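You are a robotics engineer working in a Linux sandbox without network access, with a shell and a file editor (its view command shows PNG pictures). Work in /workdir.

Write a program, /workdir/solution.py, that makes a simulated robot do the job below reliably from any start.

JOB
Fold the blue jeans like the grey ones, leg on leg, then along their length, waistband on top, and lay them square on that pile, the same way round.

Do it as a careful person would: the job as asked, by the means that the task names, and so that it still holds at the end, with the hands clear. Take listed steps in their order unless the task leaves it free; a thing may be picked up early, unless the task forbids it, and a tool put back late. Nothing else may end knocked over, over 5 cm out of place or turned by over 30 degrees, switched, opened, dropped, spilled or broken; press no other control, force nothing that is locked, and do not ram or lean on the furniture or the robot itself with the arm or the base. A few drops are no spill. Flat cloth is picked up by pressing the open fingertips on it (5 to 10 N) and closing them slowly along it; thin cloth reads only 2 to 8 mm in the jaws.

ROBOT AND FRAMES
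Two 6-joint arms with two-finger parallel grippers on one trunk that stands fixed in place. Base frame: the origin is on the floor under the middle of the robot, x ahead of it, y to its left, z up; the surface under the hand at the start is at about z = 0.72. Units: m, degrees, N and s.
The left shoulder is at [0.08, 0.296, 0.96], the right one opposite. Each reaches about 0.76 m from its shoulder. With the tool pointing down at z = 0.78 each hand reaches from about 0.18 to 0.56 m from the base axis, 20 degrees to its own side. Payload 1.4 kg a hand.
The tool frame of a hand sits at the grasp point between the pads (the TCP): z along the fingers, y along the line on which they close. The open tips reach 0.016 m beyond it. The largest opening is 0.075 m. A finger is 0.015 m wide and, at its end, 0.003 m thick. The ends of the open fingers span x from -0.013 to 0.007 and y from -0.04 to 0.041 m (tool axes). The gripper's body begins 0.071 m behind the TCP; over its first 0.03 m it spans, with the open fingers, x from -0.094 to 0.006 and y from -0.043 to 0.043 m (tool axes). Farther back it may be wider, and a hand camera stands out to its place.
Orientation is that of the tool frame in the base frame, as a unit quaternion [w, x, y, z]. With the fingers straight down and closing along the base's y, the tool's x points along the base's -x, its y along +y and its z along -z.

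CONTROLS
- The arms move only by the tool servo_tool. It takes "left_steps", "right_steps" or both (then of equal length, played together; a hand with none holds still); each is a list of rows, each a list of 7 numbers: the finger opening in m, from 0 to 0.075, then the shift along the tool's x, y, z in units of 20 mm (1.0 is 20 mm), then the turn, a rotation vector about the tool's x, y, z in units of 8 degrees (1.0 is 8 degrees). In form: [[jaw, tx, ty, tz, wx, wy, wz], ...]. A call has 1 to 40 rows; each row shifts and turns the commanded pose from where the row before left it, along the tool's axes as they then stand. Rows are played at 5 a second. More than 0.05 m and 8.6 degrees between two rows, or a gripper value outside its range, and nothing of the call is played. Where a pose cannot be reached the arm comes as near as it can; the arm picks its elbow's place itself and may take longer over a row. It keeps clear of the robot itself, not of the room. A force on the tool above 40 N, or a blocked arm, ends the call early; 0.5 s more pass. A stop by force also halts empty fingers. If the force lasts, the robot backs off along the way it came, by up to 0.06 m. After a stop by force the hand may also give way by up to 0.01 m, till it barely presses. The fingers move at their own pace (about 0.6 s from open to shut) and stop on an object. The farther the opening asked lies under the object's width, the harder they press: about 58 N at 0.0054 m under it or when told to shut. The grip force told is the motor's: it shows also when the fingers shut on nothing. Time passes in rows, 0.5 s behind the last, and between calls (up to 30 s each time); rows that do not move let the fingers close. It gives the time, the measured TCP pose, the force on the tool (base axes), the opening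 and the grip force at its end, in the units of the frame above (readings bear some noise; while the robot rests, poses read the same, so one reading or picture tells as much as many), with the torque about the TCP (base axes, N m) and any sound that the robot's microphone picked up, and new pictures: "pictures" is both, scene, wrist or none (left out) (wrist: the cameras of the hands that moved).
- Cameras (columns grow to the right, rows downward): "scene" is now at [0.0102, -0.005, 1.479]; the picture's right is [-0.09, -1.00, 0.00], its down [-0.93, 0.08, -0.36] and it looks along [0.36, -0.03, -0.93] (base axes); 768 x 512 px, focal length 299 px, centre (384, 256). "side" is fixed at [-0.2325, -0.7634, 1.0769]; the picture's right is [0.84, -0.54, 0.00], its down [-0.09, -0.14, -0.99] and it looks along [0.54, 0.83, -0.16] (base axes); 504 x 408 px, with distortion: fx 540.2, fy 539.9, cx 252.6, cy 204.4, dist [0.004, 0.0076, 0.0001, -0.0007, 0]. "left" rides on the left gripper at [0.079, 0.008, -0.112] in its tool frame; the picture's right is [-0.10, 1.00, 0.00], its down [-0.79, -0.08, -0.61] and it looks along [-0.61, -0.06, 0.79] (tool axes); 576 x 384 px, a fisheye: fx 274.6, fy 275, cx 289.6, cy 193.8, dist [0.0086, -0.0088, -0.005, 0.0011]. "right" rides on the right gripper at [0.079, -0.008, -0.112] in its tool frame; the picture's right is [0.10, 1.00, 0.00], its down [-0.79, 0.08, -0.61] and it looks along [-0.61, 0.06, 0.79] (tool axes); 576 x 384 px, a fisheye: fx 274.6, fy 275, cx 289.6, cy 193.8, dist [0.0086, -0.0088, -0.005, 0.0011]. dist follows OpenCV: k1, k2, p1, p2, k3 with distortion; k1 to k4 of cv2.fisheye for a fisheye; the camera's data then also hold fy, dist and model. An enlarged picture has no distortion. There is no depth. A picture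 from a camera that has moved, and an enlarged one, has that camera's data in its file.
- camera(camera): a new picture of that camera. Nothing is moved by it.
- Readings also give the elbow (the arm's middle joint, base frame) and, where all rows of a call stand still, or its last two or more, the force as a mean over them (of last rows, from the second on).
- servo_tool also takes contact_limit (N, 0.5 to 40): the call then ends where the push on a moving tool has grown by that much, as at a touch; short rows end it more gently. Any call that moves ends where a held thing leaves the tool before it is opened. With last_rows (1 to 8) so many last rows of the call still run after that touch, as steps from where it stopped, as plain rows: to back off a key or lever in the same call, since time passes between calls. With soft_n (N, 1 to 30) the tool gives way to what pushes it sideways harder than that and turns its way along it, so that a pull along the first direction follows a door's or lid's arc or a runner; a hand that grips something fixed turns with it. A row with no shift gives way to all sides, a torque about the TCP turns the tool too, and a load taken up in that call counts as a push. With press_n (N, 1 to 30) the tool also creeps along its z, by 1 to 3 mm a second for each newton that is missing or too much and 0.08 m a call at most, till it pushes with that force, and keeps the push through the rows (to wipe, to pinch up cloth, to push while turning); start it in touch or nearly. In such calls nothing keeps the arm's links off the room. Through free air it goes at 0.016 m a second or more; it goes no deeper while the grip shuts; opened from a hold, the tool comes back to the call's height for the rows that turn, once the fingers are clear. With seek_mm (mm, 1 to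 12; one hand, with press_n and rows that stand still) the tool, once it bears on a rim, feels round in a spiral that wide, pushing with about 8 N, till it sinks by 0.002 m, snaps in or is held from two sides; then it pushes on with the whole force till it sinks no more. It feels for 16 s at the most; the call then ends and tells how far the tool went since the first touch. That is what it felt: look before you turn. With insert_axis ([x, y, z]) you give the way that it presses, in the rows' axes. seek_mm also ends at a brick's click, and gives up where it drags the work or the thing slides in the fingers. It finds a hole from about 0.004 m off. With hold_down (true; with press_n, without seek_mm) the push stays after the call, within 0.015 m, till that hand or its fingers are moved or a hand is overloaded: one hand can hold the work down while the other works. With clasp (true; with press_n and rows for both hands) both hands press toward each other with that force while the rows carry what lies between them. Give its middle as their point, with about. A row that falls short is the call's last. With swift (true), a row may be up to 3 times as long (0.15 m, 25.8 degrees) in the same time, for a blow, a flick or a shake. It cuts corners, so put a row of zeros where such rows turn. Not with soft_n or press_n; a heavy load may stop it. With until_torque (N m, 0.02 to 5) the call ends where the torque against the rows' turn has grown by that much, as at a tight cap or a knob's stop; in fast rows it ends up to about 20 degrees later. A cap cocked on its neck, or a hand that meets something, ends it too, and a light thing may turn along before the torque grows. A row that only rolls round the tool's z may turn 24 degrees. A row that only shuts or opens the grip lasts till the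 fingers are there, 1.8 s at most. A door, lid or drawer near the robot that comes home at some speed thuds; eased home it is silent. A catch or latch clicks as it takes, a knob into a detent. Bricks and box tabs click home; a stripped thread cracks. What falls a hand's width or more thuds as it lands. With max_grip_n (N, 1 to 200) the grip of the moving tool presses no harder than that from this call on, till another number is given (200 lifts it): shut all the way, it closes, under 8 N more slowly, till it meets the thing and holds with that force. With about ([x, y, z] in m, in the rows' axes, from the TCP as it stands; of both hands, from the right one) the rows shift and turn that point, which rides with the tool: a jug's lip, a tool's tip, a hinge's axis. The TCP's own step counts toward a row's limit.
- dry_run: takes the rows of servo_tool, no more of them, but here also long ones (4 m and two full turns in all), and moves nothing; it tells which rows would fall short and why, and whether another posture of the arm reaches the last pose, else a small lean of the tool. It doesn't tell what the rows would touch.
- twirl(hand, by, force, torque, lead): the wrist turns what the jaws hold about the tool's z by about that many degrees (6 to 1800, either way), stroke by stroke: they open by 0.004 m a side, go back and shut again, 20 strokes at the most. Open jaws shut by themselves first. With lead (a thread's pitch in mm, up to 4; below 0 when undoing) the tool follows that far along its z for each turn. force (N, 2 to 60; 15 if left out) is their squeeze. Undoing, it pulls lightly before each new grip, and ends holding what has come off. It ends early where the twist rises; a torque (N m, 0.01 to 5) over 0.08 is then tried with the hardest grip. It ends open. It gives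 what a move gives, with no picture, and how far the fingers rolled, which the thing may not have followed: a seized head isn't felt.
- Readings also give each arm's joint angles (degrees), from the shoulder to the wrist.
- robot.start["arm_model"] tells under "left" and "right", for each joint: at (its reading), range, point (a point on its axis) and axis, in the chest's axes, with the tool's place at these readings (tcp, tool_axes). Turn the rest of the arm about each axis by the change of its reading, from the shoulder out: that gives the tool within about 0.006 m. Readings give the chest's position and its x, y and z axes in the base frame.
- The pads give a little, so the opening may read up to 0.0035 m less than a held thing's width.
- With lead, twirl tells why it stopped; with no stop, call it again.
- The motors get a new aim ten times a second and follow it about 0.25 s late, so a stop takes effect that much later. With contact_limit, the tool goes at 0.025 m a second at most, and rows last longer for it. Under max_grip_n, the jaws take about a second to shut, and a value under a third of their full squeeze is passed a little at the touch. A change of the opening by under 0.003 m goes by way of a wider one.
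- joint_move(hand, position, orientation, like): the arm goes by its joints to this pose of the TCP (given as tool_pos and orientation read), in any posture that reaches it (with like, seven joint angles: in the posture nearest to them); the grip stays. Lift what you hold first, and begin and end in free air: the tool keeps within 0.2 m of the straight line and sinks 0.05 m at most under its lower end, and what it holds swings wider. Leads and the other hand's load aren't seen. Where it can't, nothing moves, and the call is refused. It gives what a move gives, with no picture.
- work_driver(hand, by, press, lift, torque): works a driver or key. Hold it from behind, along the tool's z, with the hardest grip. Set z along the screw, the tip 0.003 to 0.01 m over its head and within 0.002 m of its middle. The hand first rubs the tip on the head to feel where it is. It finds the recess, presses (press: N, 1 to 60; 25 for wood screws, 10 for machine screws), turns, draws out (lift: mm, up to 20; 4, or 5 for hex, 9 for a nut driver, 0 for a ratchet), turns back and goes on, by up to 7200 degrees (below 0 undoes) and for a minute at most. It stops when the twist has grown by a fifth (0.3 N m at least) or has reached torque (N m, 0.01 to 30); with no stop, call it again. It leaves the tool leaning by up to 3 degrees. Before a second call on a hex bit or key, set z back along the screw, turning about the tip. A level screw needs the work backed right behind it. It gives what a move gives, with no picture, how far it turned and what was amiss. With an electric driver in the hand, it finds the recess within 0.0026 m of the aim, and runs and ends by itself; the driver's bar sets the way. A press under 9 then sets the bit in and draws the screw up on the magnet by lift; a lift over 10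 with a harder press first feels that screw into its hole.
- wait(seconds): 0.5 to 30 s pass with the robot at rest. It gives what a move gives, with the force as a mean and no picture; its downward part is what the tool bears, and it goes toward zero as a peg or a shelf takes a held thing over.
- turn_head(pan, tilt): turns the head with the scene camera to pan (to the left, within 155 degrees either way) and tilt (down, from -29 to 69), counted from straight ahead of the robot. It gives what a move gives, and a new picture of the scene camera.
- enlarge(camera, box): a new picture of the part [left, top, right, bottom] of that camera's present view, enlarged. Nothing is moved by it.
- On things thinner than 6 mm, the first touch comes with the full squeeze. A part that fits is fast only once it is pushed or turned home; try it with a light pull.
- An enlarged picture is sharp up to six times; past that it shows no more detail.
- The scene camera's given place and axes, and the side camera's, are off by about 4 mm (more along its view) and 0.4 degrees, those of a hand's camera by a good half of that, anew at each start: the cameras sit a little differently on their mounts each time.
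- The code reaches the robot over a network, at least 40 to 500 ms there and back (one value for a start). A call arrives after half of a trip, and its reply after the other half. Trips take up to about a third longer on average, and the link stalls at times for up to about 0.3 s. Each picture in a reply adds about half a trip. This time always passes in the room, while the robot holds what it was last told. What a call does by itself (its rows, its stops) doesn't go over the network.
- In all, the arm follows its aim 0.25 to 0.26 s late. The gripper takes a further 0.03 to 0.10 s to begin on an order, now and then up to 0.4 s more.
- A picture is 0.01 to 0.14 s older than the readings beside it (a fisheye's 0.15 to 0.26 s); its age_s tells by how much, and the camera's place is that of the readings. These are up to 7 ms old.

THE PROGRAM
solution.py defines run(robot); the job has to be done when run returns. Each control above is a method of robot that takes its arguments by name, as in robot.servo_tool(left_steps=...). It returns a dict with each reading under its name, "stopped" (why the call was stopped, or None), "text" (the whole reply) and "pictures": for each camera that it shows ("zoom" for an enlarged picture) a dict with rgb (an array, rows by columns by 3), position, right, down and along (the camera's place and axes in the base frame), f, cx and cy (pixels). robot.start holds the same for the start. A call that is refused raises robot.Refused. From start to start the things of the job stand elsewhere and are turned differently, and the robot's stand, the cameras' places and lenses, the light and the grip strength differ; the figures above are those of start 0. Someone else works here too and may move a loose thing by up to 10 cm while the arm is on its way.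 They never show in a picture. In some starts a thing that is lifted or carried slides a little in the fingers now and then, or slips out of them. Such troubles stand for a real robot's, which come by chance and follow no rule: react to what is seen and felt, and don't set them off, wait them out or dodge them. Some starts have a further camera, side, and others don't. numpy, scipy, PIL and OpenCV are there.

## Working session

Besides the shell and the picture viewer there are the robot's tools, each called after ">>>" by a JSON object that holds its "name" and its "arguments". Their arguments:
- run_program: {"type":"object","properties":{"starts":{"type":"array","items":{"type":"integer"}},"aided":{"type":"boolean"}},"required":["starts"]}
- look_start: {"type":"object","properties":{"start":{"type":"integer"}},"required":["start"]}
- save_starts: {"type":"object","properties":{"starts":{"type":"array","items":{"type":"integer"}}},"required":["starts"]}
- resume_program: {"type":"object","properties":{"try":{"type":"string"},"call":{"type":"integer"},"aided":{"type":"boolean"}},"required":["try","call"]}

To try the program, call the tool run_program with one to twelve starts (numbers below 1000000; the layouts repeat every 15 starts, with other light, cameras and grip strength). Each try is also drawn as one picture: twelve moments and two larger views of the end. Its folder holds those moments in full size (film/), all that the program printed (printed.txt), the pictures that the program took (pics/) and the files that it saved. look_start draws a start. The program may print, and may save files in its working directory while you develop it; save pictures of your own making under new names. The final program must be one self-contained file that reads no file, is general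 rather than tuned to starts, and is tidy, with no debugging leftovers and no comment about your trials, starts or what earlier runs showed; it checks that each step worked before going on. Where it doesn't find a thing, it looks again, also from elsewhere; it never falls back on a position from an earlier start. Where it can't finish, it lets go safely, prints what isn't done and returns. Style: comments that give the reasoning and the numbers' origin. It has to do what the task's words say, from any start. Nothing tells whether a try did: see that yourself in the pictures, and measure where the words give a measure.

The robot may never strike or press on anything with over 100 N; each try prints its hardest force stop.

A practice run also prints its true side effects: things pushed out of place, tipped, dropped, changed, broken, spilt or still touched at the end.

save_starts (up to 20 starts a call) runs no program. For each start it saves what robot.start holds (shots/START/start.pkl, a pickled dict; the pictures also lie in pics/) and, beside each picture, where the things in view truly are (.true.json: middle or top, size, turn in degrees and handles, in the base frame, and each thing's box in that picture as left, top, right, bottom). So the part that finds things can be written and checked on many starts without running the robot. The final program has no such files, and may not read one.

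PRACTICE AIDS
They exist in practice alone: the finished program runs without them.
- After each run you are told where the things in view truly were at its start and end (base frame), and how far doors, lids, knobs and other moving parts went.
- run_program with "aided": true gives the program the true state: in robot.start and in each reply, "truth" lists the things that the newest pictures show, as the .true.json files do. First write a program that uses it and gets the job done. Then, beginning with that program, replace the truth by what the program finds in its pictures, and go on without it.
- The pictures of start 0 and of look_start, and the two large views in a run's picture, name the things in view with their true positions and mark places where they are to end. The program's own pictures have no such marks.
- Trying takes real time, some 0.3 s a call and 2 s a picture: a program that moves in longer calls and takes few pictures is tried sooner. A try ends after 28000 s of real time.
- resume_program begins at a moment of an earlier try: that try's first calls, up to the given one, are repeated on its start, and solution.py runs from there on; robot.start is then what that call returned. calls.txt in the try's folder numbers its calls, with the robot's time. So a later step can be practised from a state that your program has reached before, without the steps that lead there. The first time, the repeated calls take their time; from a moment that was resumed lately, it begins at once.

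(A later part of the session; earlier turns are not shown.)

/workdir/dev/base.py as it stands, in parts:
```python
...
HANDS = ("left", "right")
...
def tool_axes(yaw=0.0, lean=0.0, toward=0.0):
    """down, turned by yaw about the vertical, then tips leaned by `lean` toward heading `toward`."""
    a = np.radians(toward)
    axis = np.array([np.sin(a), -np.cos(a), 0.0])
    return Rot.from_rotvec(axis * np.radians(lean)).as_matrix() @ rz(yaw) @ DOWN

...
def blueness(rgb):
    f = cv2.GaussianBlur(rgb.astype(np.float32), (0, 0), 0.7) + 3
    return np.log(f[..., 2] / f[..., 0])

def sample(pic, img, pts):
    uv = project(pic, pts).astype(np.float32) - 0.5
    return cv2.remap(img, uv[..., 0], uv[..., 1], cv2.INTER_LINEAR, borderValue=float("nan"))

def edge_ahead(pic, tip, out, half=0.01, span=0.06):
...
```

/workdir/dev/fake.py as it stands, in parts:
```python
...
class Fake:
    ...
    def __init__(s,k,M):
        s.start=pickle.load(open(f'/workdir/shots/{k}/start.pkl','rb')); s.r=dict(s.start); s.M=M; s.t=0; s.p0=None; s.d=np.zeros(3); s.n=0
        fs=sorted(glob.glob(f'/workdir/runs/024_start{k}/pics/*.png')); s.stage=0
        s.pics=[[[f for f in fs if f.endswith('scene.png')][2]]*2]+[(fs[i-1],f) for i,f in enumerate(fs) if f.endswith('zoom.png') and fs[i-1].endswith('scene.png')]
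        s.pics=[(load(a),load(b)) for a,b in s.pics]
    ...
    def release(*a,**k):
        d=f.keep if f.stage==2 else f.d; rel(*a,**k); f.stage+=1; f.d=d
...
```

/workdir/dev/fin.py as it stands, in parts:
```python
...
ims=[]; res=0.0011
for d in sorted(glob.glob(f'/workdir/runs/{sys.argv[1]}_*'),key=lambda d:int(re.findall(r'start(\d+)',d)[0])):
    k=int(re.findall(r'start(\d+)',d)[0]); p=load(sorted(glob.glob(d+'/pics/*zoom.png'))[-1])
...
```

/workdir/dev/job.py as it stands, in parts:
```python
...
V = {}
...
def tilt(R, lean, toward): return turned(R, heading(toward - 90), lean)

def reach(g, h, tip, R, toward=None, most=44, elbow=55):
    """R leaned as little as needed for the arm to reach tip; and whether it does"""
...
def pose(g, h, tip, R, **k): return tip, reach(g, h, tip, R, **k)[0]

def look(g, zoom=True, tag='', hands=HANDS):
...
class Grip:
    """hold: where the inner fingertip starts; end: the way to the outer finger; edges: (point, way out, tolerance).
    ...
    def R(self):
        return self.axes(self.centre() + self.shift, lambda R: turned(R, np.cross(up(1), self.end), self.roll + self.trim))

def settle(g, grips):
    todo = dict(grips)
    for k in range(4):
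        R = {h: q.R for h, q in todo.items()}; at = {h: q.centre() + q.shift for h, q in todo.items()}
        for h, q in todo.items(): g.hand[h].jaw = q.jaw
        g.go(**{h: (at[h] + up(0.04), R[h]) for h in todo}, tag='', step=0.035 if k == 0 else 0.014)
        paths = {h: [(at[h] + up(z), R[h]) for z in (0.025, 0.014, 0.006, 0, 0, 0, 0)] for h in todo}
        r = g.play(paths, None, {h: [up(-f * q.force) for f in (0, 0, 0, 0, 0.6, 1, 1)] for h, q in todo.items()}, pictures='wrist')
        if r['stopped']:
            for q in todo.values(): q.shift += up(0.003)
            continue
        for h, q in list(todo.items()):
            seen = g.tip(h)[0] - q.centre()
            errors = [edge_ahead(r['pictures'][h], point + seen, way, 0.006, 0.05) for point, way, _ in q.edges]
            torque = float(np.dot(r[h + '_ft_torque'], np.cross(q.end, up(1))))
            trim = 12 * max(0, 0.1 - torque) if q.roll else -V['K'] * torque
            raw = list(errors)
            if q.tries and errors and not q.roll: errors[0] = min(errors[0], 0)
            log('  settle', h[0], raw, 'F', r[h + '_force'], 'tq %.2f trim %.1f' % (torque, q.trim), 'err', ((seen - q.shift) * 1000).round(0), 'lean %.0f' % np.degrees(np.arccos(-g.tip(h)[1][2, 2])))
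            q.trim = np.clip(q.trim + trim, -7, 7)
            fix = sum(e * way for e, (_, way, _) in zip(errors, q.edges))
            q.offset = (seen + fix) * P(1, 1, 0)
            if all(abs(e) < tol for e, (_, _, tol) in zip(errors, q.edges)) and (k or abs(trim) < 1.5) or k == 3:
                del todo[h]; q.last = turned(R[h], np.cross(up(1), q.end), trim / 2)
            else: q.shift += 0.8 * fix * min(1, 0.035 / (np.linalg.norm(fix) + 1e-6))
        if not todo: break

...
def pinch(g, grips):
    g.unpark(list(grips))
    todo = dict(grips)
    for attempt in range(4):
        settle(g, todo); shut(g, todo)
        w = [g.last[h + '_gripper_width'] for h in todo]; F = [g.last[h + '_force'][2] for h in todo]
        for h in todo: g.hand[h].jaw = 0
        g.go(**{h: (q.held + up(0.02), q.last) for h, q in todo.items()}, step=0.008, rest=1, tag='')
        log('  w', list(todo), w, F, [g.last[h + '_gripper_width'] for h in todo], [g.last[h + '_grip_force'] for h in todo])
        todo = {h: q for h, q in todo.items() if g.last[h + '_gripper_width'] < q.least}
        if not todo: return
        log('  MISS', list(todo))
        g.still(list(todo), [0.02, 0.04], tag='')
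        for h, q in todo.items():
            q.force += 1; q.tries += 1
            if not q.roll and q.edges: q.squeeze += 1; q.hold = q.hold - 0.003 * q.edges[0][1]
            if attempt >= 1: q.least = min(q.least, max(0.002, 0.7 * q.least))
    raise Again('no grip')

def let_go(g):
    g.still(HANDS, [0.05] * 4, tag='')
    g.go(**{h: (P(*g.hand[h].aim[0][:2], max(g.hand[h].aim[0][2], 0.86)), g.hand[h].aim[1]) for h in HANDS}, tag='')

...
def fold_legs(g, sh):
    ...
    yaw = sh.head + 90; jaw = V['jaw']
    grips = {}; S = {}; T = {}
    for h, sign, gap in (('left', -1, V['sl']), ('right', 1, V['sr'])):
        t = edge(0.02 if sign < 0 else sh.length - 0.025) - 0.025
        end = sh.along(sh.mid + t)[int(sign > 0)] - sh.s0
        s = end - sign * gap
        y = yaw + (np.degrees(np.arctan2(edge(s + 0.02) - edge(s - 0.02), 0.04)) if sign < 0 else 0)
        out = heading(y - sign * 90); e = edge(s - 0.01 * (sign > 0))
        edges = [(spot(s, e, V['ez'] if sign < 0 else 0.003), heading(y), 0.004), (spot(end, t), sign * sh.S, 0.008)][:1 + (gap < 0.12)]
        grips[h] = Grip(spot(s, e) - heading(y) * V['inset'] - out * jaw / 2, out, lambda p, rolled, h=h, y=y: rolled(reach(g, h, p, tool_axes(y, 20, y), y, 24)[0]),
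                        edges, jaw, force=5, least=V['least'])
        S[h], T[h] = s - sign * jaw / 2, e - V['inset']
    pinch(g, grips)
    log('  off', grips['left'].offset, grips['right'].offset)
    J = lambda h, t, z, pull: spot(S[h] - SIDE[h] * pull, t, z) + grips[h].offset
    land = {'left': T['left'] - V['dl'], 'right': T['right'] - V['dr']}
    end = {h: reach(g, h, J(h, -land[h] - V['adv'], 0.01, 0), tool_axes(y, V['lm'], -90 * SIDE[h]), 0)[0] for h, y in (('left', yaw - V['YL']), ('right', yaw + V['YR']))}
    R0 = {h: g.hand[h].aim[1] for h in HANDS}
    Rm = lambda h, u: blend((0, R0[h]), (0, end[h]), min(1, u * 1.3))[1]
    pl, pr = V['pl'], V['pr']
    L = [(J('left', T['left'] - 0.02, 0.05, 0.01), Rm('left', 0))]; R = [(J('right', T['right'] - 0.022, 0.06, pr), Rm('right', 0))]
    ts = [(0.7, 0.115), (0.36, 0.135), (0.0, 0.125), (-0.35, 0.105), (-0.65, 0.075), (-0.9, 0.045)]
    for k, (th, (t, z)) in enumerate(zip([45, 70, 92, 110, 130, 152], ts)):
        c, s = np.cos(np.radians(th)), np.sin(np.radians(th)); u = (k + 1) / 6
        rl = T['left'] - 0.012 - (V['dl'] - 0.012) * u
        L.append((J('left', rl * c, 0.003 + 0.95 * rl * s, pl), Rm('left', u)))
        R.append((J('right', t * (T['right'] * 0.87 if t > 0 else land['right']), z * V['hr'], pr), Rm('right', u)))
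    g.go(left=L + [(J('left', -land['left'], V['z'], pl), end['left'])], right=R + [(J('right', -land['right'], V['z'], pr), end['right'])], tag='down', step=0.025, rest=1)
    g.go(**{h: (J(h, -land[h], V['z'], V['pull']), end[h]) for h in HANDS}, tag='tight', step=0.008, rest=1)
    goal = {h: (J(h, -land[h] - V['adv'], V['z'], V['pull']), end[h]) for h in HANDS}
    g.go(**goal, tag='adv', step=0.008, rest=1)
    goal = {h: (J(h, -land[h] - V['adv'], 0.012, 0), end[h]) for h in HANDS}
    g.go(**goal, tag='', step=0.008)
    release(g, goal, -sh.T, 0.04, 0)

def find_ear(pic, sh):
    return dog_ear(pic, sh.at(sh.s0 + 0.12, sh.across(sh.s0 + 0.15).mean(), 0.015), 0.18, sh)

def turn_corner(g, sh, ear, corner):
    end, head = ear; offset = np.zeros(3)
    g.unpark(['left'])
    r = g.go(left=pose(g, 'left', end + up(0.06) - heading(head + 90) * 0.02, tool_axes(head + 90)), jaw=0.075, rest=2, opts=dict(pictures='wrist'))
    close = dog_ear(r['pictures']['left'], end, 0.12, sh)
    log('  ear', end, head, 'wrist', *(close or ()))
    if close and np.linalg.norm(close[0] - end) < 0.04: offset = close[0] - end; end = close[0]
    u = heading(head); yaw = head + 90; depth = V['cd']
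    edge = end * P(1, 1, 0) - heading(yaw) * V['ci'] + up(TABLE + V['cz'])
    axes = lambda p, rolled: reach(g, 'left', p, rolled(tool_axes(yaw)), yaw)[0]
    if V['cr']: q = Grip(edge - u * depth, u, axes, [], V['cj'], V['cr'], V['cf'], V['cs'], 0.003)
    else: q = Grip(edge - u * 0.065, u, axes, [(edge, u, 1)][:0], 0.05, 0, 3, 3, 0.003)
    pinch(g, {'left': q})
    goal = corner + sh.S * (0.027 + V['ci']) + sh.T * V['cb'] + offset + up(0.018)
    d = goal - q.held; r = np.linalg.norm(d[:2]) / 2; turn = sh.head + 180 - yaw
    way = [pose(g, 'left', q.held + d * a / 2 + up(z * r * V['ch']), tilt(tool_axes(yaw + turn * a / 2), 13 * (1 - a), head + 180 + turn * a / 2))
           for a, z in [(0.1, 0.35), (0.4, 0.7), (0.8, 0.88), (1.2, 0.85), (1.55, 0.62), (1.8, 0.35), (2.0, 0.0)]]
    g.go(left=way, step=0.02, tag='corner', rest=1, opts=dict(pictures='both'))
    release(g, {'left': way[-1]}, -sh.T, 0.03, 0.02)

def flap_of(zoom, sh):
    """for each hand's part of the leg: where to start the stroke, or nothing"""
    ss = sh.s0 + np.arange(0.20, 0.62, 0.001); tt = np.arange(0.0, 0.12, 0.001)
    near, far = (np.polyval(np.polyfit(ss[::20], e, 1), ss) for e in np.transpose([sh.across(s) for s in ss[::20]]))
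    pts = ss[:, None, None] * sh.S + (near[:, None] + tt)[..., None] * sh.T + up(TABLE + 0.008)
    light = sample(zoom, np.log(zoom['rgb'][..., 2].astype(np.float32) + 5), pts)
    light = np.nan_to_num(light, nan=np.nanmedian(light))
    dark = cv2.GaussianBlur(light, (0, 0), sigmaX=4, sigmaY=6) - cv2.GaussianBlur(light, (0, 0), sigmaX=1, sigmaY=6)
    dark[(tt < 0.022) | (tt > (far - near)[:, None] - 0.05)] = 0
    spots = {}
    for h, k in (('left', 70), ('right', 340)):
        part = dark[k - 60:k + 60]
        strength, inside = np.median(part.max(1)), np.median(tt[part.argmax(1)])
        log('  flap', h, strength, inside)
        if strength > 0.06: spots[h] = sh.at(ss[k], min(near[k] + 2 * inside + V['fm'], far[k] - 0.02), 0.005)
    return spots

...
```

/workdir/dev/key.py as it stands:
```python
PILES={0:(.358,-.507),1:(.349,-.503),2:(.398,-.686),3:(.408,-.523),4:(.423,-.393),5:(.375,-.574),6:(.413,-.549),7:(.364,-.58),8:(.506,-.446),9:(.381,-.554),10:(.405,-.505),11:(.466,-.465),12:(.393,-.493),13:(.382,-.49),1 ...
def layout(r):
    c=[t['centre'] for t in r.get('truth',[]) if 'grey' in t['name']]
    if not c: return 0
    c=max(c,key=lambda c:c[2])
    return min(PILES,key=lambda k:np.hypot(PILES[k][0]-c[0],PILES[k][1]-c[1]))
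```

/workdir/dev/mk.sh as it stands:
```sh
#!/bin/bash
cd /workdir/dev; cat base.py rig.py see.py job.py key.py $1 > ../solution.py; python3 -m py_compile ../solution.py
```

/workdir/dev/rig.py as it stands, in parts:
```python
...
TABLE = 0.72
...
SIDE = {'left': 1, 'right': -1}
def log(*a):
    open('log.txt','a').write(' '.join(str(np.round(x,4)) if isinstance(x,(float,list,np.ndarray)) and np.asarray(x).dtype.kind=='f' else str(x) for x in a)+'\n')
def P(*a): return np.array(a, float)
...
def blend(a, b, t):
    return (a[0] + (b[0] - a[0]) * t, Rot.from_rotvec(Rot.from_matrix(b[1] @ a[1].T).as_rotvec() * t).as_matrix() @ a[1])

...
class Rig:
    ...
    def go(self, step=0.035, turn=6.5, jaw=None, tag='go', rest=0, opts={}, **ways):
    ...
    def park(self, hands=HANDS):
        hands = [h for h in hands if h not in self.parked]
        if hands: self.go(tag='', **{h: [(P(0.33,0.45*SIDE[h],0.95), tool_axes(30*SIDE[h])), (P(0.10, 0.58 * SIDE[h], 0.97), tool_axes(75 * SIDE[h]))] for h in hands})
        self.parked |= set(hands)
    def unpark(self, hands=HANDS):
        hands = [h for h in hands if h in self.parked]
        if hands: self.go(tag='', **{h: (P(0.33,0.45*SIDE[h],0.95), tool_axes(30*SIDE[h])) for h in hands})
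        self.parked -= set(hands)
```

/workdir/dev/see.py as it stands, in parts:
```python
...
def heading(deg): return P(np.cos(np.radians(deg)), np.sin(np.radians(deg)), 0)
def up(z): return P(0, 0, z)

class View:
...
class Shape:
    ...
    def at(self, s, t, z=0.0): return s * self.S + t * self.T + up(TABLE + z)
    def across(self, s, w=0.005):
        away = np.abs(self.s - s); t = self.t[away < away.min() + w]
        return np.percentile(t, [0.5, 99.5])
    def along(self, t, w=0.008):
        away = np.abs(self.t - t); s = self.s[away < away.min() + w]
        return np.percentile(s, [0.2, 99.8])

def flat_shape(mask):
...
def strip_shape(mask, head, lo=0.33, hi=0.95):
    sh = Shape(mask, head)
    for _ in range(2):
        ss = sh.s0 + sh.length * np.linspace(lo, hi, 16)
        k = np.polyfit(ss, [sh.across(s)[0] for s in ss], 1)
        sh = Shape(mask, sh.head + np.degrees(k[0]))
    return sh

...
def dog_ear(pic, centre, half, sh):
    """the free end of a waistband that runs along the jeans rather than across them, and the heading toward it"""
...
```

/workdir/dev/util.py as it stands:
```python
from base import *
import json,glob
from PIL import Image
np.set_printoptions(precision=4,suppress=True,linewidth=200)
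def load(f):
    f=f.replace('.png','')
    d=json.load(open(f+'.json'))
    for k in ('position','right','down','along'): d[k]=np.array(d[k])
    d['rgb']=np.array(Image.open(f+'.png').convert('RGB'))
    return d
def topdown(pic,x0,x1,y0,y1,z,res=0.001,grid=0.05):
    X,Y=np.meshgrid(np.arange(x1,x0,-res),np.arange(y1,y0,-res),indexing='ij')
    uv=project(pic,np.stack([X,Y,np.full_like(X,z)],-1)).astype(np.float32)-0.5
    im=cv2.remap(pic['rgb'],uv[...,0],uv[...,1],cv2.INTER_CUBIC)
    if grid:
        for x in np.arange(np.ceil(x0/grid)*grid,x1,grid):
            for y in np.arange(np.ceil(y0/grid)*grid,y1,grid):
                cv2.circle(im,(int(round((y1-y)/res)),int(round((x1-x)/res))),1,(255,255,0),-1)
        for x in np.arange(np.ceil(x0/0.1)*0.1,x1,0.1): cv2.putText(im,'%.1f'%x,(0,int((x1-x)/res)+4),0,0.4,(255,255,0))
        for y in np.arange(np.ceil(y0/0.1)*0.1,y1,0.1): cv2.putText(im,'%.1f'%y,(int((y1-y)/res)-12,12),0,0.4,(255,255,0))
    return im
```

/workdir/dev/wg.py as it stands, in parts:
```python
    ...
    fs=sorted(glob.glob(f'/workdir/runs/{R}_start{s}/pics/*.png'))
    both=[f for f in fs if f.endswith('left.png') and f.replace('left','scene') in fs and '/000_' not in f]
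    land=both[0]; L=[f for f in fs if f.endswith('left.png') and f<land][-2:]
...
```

View /workdir/pics/m.png

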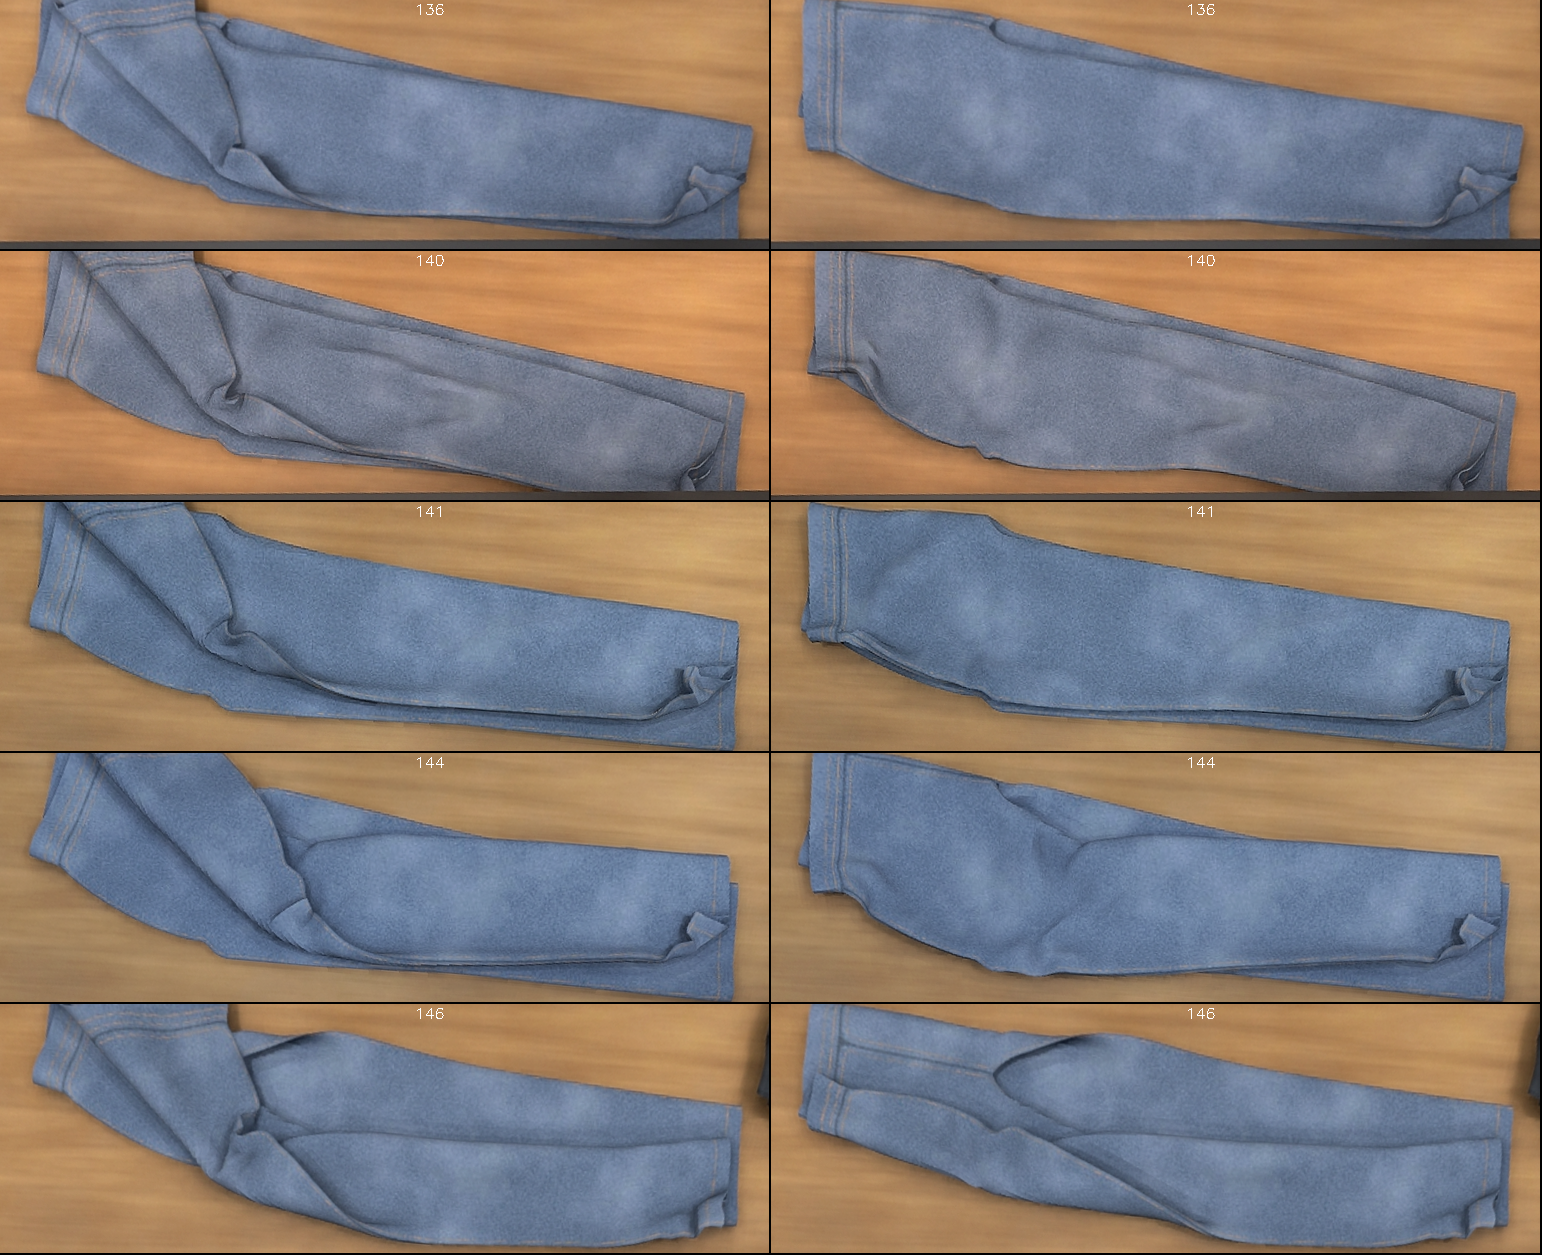

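```bash
cd /workdir/dev && cp job.py job_030.py && cat >> see.py <<'E'

def ear_corner(pic, centre, head, half):
    """the corner of blue against wood that points along `head` and to its left"""
    a = np.arange(-half, half, 0.001); u, v = heading(head), heading(head + 90)
    pts = centre + a[:, None, None] * u + a[None, :, None] * v
    b = sample(pic, blueness(pic["rgb"]), pts)
    wood, blue = (b < -0.3).astype(np.float32), (b > -0.3).astype(np.float32)
    def share(m, u0, u1, v0, v1):
        k = np.zeros((51, 51), np.float32); k[25 + u0:25 + u1, 25 + v0:25 + v1] = 1
        return cv2.filter2D(m, -1, k / k.sum(), borderType=cv2.BORDER_CONSTANT)
    score = share(blue, -25, 0, -12, 0) + share(wood, -25, 12, 0, 10) + share(wood, 0, 12, -14, 0)
    i, j = np.unravel_index(np.argmax(score), score.shape)
    log('  corner score', float(score.max()))
    return pts[i, j] if score.max() > 2.55 else None
E
python3 - <<'E'
s=open('job.py').read()
i=s.index('def turn_corner'); j=s.index('def flap_of')
s=s[:i]+'''def turn_corner(g, sh, zoom, ear, corner):
    end, head = ear; offset = np.zeros(3); u = heading(head); yaw = head + 90
    tip = ear_corner(zoom, end + u * 0.02, head, 0.085)
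    if tip is None: tip = end + heading(yaw) * 0.027
    g.unpark(['left'])
    r = g.go(left=pose(g, 'left', tip + up(0.06) + heading(yaw) * 0.005, tool_axes(yaw)), jaw=0.075, rest=2, opts=dict(pictures='wrist'))
    close = ear_corner(r['pictures']['left'], tip, head, 0.065)
    log('  ear', end, head, 'tip', tip, 'wrist', close)
    if close is not None: offset = close - tip
    depth = V['cd']
    edge = (tip + offset) * P(1, 1, 0) - heading(yaw) * V['ci'] + up(TABLE + V['cz'])
    axes = lambda p, rolled: reach(g, 'left', p, rolled(tool_axes(yaw)), yaw)[0]
    q = Grip(edge - u * depth, u, axes, [], V['cj'], V['cr'], V['cf'], V['cs'], 0.0028)
    pinch(g, {'left': q})
    goal = corner + sh.S * V['ci'] + sh.T * V['cb'] + offset * V['co'] + up(0.018)
    d = goal - q.held; r = np.linalg.norm(d[:2]) / 2; turn = sh.head + 180 - yaw
    way = [pose(g, 'left', q.held + d * a / 2 + up(z * r * V['ch']), tilt(tool_axes(yaw + turn * a / 2), 13 * (1 - a), head + 180 + turn * a / 2))
           for a, z in [(0.1, 0.35), (0.4, 0.7), (0.8, 0.88), (1.2, 0.85), (1.55, 0.62), (1.8, 0.35), (2.0, 0.0)]]
    g.go(left=way, step=0.02, tag='corner', rest=1, opts=dict(pictures='both'))
    release(g, {'left': way[-1]}, -sh.T, 0.03, 0.02)

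'''+s[j:]
# heel model and retries
s=s.replace("""            errors = [edge_ahead(r['pictures'][h], point + seen, way, 0.006, 0.05) for point, way, _ in q.edges]""",
"""            heel = 0 if q.roll else 0.007 * g.tip(h)[1][:, 0] + up(0.003)
            errors = [np.mean([edge_ahead(r['pictures'][h], p + seen + heel, way, 0.006, 0.05) for p in np.reshape(points, (-1, 3))]) for points, way, _ in q.edges]""")
s=s.replace("            if q.tries and errors and not q.roll: errors[0] = min(errors[0], 0)\n","")
s=s.replace("    for attempt in range(4):\n        settle","    for attempt in range(6):\n        settle")
s=s.replace("""            q.force += 1; q.tries += 1
            if not q.roll and q.edges: q.squeeze += 1; q.hold = q.hold - 0.003 * q.edges[0][1]
            if attempt >= 1: q.least = min(q.least, max(0.002, 0.7 * q.least))""",
"""            q.force = min(q.force + 1, 6); q.tries += 1
            if not q.roll:
                q.squeeze = q.force; q.edges[0] = (q.beside, *q.edges[0][1:])
                q.hold = q.hold + (0.003, -0.005, 0.007, -0.005, -0.004, 0)[attempt] * q.edges[0][1] - q.end * (0.007, 0.007, -0.01, 0.007, 0.007, 0)[attempt]
            if attempt >= 3: q.least = min(q.least, max(0.002, 0.7 * q.least))""")
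s=s.replace("""        S[h], T[h] = s - sign * jaw / 2, e - V['inset']""",
"""        grips[h].beside = [spot(x, edge(x)) for x in s - sign * jaw / 2 + (P(-0.05, 0.05) if sign < 0 else P(-0.06))]
        S[h], T[h] = s - sign * jaw / 2, e - V['inset'] + 0.006""")
s=s.replace("spot(s, e, V['ez'] if sign < 0 else 0.003)","spot(s, e)")
i=s.index("    end = {h: reach(g, h, J(h, -land[h]"); j=s.index("    g.go(**{h: (J(h, -land[h], V['z'], V['pull'])")
s=s[:i]+'''    final = {h: tool_axes(y, V['lm'], -90 * SIDE[h]) for h, y in (('left', yaw - V['YL']), ('right', yaw + V['YR']))}
    room = lambda p: np.clip((p[0] - 0.27) / 0.0025, 0, V['fmax'])
    end = {h: reach(g, h, p, tilt(final[h], room(p), 0), 0)[0] for h in HANDS for p in [J(h, -land[h] - V['adv'], 0.01, 0)]}
    R0 = {h: g.hand[h].aim[1] for h in HANDS}
    def Rm(h, u, p):
        lean0 = np.degrees(np.arcsin(R0[h][0, 2])); lean = min(room(p), lean0 + u * V['frate'])
        return reach(g, h, p, tilt(blend((0, tilt(R0[h], -lean0, 0)), (0, final[h]), min(1, u * 1.3))[1], lean, 0), 0)[0]
    pl, pr = V['pl'], V['pr']
    L = [(J('left', T['left'] - 0.02, 0.05, 0.01), R0['left'])]; R = [(J('right', T['right'] - 0.022, 0.06, pr), R0['right'])]
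    ts = [(0.7, 0.115), (0.36, 0.135), (0.0, 0.125), (-0.35, 0.105), (-0.65, 0.075), (-0.9, 0.045)]
    for k, (th, (t, z)) in enumerate(zip([45, 70, 92, 110, 130, 152], ts)):
        c, s = np.cos(np.radians(th)), np.sin(np.radians(th)); u = (k + 1) / 6
        rl = T['left'] - 0.012 - (V['dl'] - 0.012) * u
        p = J('left', rl * c, 0.003 + 0.95 * rl * s, pl); L.append((p, Rm('left', u, p)))
        p = J('right', t * (T['right'] * 0.87 if t > 0 else land['right']), z * V['hr'], pr); R.append((p, Rm('right', u, p)))
    g.go(left=L + [(J('left', -land['left'], V['z'], pl), end['left'])], right=R + [(J('right', -land['right'], V['z'], pr), end['right'])], tag='down', step=0.025, rest=1)
'''+s[j:]
open('job.py','w').write(s)
E
cat > exp25.py <<'E'
def run(robot):
    import warnings; warnings.simplefilter('ignore')
    g=Rig(robot)
    robot.turn_head(pan=-5,tilt=60); g.park()
    k=int(round(robot.start['pictures']['scene']['f']*10))%3; log('variant',k)
    V.update(K=6,sl=0.19,sr=0.036,jaw=0.05,inset=0.016,least=0.0028,dl=0.06,dr=0.05,adv=0.018,z=0.02,YL=35,YR=45,lm=20,pl=0.005,pr=-0.02,pull=0.013,hr=0.85,fmax=45,frate=30,
             cd=0.03,ci=0.012,cz=0.007,cj=0.06,cr=13,cf=3.5,cs=2,cb=0.015,ch=1,co=0.6)
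    V.update({1:dict(YL=10,YR=20,lm=10),2:dict(fmax=55,frate=60)}.get(k,{}))
    v=look(g,False,'flat'); flat=sh=flat_shape(v.blue)
    try:
        log('legs'); fold_legs(g,sh)
        for i in range(3):
            v=look(g,tag='legs'); sh=strip_shape(v.blue,sh.head)
            ear=find_ear(v.zoom,sh)
            if not ear or i==1: break
            t=sh.across(sh.s0+0.03)[0]
            turn_corner(g,sh,v.zoom,ear,sh.at(sh.along(t+0.02)[0],t))
    except Again as e: log('GAVE UP',e); let_go(g); look(g,tag='end')
E
./mk.sh exp25.py && rm -f log.txt && python3 fake.py ear 0 1 2 3 4 8 14 && grep -v "^tight\|^adv" log.txt | cut -c1-160 | grep "variant\|!!\|down\|corner"
cat > tcorner.py <<'E'
from util import *
exec(open('rig.py').read()); exec(open('see.py').read())
import sys
ims=[]
for d in sorted(glob.glob(f'/workdir/runs/{sys.argv[1]}_*')):
    fs=sorted(glob.glob(d+'/pics/*.png')); k=[k for k,f in enumerate(fs) if f.endswith('zoom.png')][0]
    z=load(fs[k]); v=View(load(fs[k-1])); sh=strip_shape(v.blue,-93)
    e=dog_ear(z,sh.at(sh.s0+0.12,sh.across(sh.s0+0.15).mean(),0.015),0.18,sh)
    if not e: continue
    tip=ear_corner(z,e[0]+heading(e[1])*0.02,e[1],0.085); c=e[0] if tip is None else tip
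    w=load([f for f in fs[k:] if f.endswith('left.png')][0]); cl=ear_corner(w,c,e[1],0.065)
    for pic,p in ((z,tip),(w,cl)):
        a=topdown(pic,c[0]-0.09,c[0]+0.06,c[1]-0.09,c[1]+0.09,0.735,0.0008,0)[:186,:224].copy()
        if p is not None: cv2.circle(a,(int((c[1]+0.09-p[1])/0.0008),int((c[0]+0.06-p[0])/0.0008)),4,(255,255,255),1)
        cv2.putText(a,d[-3:],(4,16),0,0.5,(255,255,255),1); ims.append(a)
while len(ims)%6: ims.append(ims[0]*0)
Image.fromarray(np.vstack([np.hstack(ims[i:i+6]) for i in range(0,len(ims),6)])).save('/workdir/pics/m.png')
E
rm log.txt; python3 tcorner.py 030; grep score log.txt | cut -c15- | tr '\n' ' '
```

```text
start 0 time 58 calls 27
start 1 time 58 calls 27
start 2 time 64 calls 29
start 3 time 62 calls 29
start 4 time 58 calls 27
start 8 time 58 calls 27
start 14 time 59 calls 27
variant 0
down   t=22.5 L [0.279 0.178 0.737] err [-2.  1. -3.] [-0.  1. -1.] F [ 0.1  0.2 -0.3] w 0.011 
down   t=22.5 R [ 0.232 -0.247  0.739] err [-2.  1. -1.] [1. 1. 1.] F [-0.6  0.4 -0.6] w 0.011 
  corner score 2.4043
  corner score 2.4169
corner t=51.1 L [0.312 0.386 0.731] err [-6. -4. -7.] [-1.  1.  1.] F [ 0.1  0.2 -0.3] w 0.011 
variant 2
down   t=22.7 L [0.277 0.182 0.737] err [-2.  1. -3.] [-0.  1. -1.] F [ 0.1  0.2 -0.2] w 0.011 
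down   t=22.7 R [ 0.228 -0.248  0.739] err [-2.  1. -1.] [1. 1. 0.] F [0.3 0.6 0. ] w 0.011 
  corner score 2.3187
  corner score 2.4729
corner t=51.3 L [0.276 0.367 0.732] err [-6. -5. -6.] [-1.  1.  1.] F [ 0.1  0.2 -0.2] w 0.011 
variant 1
down   t=23.9 L [0.315 0.005 0.735] err [-2.  2. -5.] [1. 2. 1.] F [-0.1 -1.  -0.1] w 0.011 
down   t=23.9 R [ 0.261 -0.413  0.739] err [-3.  1. -1.] [-0.  2. -0.] F [-0.1 -0.5  0.3] w 0.011 
  corner score 2.3262
  corner score 2.0172
corner t=57.5 L [0.328 0.217 0.73 ] err [-7.  5. -8.] [1. 1. 1.] F [-0.1 -1.  -0.1] w 0.011 
variant 0
down   t=22.7 L [0.354 0.186 0.735] err [-2.  0. -5.] [-0.  2.  1.] F [-0.3  0.5 -0.3] w 0.011 
down   t=22.7 R [ 0.3   -0.244  0.738] err [-3.  1. -2.] [ 1.  2. -1.] F [-0.1  0.5  0.3] w 0.011 
  corner score 2.3771
  corner score 1.0
corner t=55.3 L [0.361 0.392 0.73 ] err [-6. -4. -8.] [-1.  1.  1.] F [-0.3  0.5 -0.3] w 0.011 
variant 2
down   t=23.1 L [0.313 0.283 0.736] err [-2.  2. -4.] [ 1.  1. -1.] F [-0.4  1.2  0.4] w 0.011 
down   t=23.1 R [ 0.272 -0.141  0.737] err [-3. -0. -3.] [-0.  2. -1.] F [ 0.7 -0.8  0.8] w 0.011 
  corner score 2.405
  corner score 2.3739
corner t=51.3 L [0.353 0.499 0.728] err [ -5.  -5. -10.] [-1.  0.  1.] F [-0.4  1.2  0.4] w 0.011 
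variant 1
down   t=22.7 L [0.38  0.211 0.734] err [-2. -0. -6.] [-1.  2.  1.] F [-0.5 -0.2 -0.7] w 0.011 
down   t=22.7 R [ 0.33  -0.206  0.736] err [-3.  0. -4.] [ 0.  2. -1.] F [-0.4 -0.5 -0.2] w 0.011 
  corner score 2.315
  corner score 1.0
corner t=51.3 L [0.385 0.418 0.729] err [-6. -4. -9.] [-1.  1.  1.] F [-0.5 -0.2 -0.7] w 0.011 
variant 1
down   t=23.5 L [0.326 0.086 0.735] err [-2.  1. -5.] [0. 2. 1.] F [-0.6 -0.4 -0.3] w 0.011 
down   t=23.5 R [ 0.274 -0.342  0.738] err [-3.  1. -2.] [-0.  2. -0.] F [-0.8 -0.3 -0.8] w 0.011 
  corner score 2.3792
  corner score 2.3206
corner t=52.7 L [0.346 0.296 0.73 ] err [-8.  2. -8.] [0. 1. 1.] F [-0.6 -0.4 -0.3] w 0.011 
 2.9284  2.9292  2.9433  2.9357  2.9333  2.6921  2.9592  2.9533  2.9467  2.94  2.9733  2.9333  2.9176  2.9123  2.9415  2.9103  2.94  2.8505  2.9733  2.96  2.9192  2.9269  2.9433  2.9355 
```

View /workdir/pics/m.png

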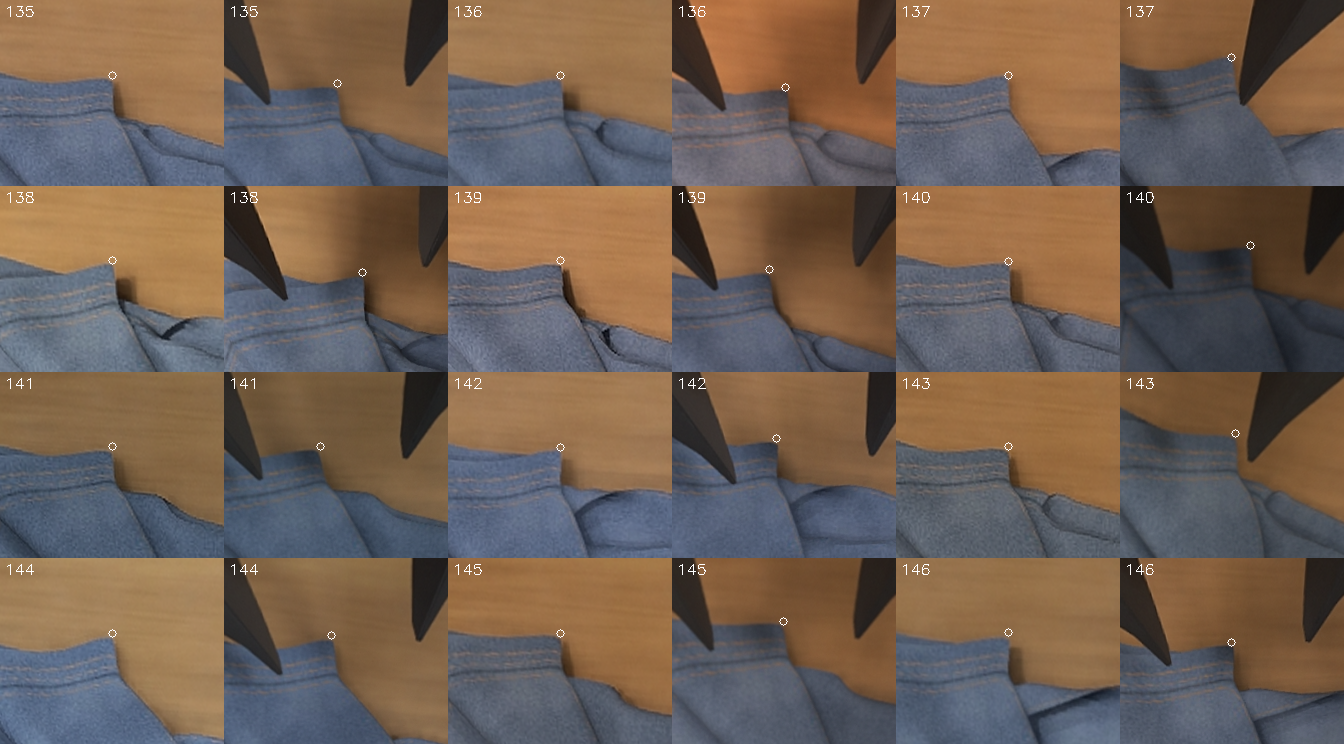

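```bash
cd /workdir/dev && sed -i 's/ci=0.012/ci=0.016/' exp25.py && ./mk.sh exp25.py
```

```text
(no output)
```

>>> {"name": "run_program", "arguments": {"starts": [149,150,152,153,156,157,158,159,161,167,173,176], "aided": true}}

```text
start 149: the program ran to its end; ended at 133 s after 65 calls; force stops 1, the hardest at 40 N; side effects: none; picture: runs/031_start149/film.png
truly, at the start (base frame, m): blue jeans middle [0.452, -0.083, 0.724]; folded grey jeans middle [0.394, -0.619, 0.76], turned -93.0 degrees; folded grey jeans middle [0.402, -0.618, 0.733], turned -95.0 degrees
truly, at the end (base frame, m): blue jeans middle [0.47, -0.089, 0.723]; folded grey jeans middle [0.394, -0.619, 0.76], turned -93.0 degrees; folded grey jeans middle [0.402, -0.618, 0.733], turned -95.0 degrees

start 150: the program ran to its end; ended at 89 s after 38 calls; force stops 0; side effects: none; picture: runs/031_start150/film.png
truly, at the start (base frame, m): blue jeans middle [0.417, 0.023, 0.724]; folded grey jeans middle [0.358, -0.507, 0.76], turned -88.0 degrees
truly, at the end (base frame, m): blue jeans middle [0.303, 0.033, 0.728]; folded grey jeans middle [0.358, -0.507, 0.76], turned -88.0 degrees; folded grey jeans middle [0.366, -0.505, 0.733], turned -91.0 degrees; gold baseball topper middle [0.191, -0.952, 0.763], turned 45.0 degrees

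start 152: the program ran to its end; ended at 166 s after 71 calls; force stops 0; side effects: none; picture: runs/031_start152/film.png
truly, at the start (base frame, m): blue jeans middle [0.452, -0.154, 0.724]
truly, at the end (base frame, m): blue jeans middle [0.459, -0.16, 0.723]; folded grey jeans middle [0.398, -0.686, 0.76], turned -96.0 degrees; folded grey jeans middle [0.406, -0.686, 0.733], turned -98.0 degrees

start 153: the program ran to its end; ended at 80 s after 38 calls; force stops 0; side effects: none; picture: runs/031_start153/film.png
truly, at the start (base frame, m): blue jeans middle [0.487, 0.023, 0.724]
truly, at the end (base frame, m): blue jeans middle [0.4, 0.027, 0.726]; folded grey jeans middle [0.408, -0.523, 0.76], turned -92.0 degrees; folded grey jeans middle [0.416, -0.522, 0.733], turned -95.0 degrees

start 156: the program ran to its end; ended at 63 s after 29 calls; force stops 0; side effects: none; picture: runs/031_start156/film.png
truly, at the start (base frame, m): blue jeans middle [0.452, -0.012, 0.724]
truly, at the end (base frame, m): blue jeans middle [0.334, -0.004, 0.727]; folded grey jeans middle [0.413, -0.549, 0.76], turned -87.0 degrees; folded grey jeans middle [0.421, -0.548, 0.733], turned -89.0 degrees

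start 157: the program ran to its end; ended at 193 s after 96 calls; force stops 0; side effects: none; picture: runs/031_start157/film.png
truly, at the start (base frame, m): blue jeans middle [0.417, -0.048, 0.724]
truly, at the end (base frame, m): blue jeans middle [0.362, 0.088, 0.729]; folded grey jeans middle [0.364, -0.58, 0.76], turned -100.0 degrees; folded grey jeans middle [0.372, -0.581, 0.733], turned -103.0 degrees

start 158: the program ran to its end; ended at 182 s after 93 calls; force stops 0; side effects: none; picture: runs/031_start158/film.png
truly, at the start (base frame, m): blue jeans middle [0.523, 0.059, 0.724]
truly, at the end (base frame, m): blue jeans middle [0.463, 0.051, 0.727]; gold baseball topper middle [0.297, -0.917, 0.763], turned 45.0 degrees

start 159: the program ran to its end; ended at 98 s after 40 calls; force stops 0; side effects: none; picture: runs/031_start159/film.png
truly, at the start (base frame, m): blue jeans middle [0.452, -0.012, 0.724]
truly, at the end (base frame, m): blue jeans middle [0.34, -0.012, 0.727]; folded grey jeans middle [0.381, -0.554, 0.76], turned -91.0 degrees; folded grey jeans middle [0.389, -0.553, 0.733], turned -94.0 degrees

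start 161: the program ran to its end; ended at 161 s after 73 calls; force stops 0; side effects: none; picture: runs/031_start161/film.png
truly, at the start (base frame, m): blue jeans middle [0.487, 0.023, 0.724]
truly, at the end (base frame, m): blue jeans middle [0.512, 0.012, 0.723]; folded grey jeans middle [0.466, -0.465, 0.76], turned -111.0 degrees

start 167: the program ran to its end; ended at 114 s after 57 calls; force stops 0; side effects: none; picture: runs/031_start167/film.png
truly, at the start (base frame, m): blue jeans middle [0.452, -0.154, 0.724]
truly, at the end (base frame, m): blue jeans middle [0.461, -0.164, 0.724]; folded grey jeans middle [0.398, -0.686, 0.76], turned -96.0 degrees; folded grey jeans middle [0.406, -0.686, 0.733], turned -98.0 degrees

start 173: the program ran to its end; ended at 168 s after 77 calls; force stops 0; side effects: none; picture: runs/031_start173/film.png
truly, at the start (base frame, m): blue jeans middle [0.523, 0.059, 0.724]
truly, at the end (base frame, m): blue jeans middle [0.445, 0.138, 0.728]; gold baseball topper middle [0.297, -0.917, 0.763], turned 45.0 degrees

start 176: the program ran to its end; ended at 98 s after 47 calls; force stops 0; side effects: none; picture: runs/031_start176/film.png
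truly, at the start (base frame, m): blue jeans middle [0.487, 0.023, 0.724]; folded grey jeans middle [0.466, -0.465, 0.76], turned -111.0 degrees; folded grey jeans middle [0.474, -0.467, 0.733], turned -114.0 degrees
truly, at the end (base frame, m): blue jeans middle [0.383, 0.027, 0.727]; folded grey jeans middle [0.466, -0.465, 0.76], turned -111.0 degrees
```

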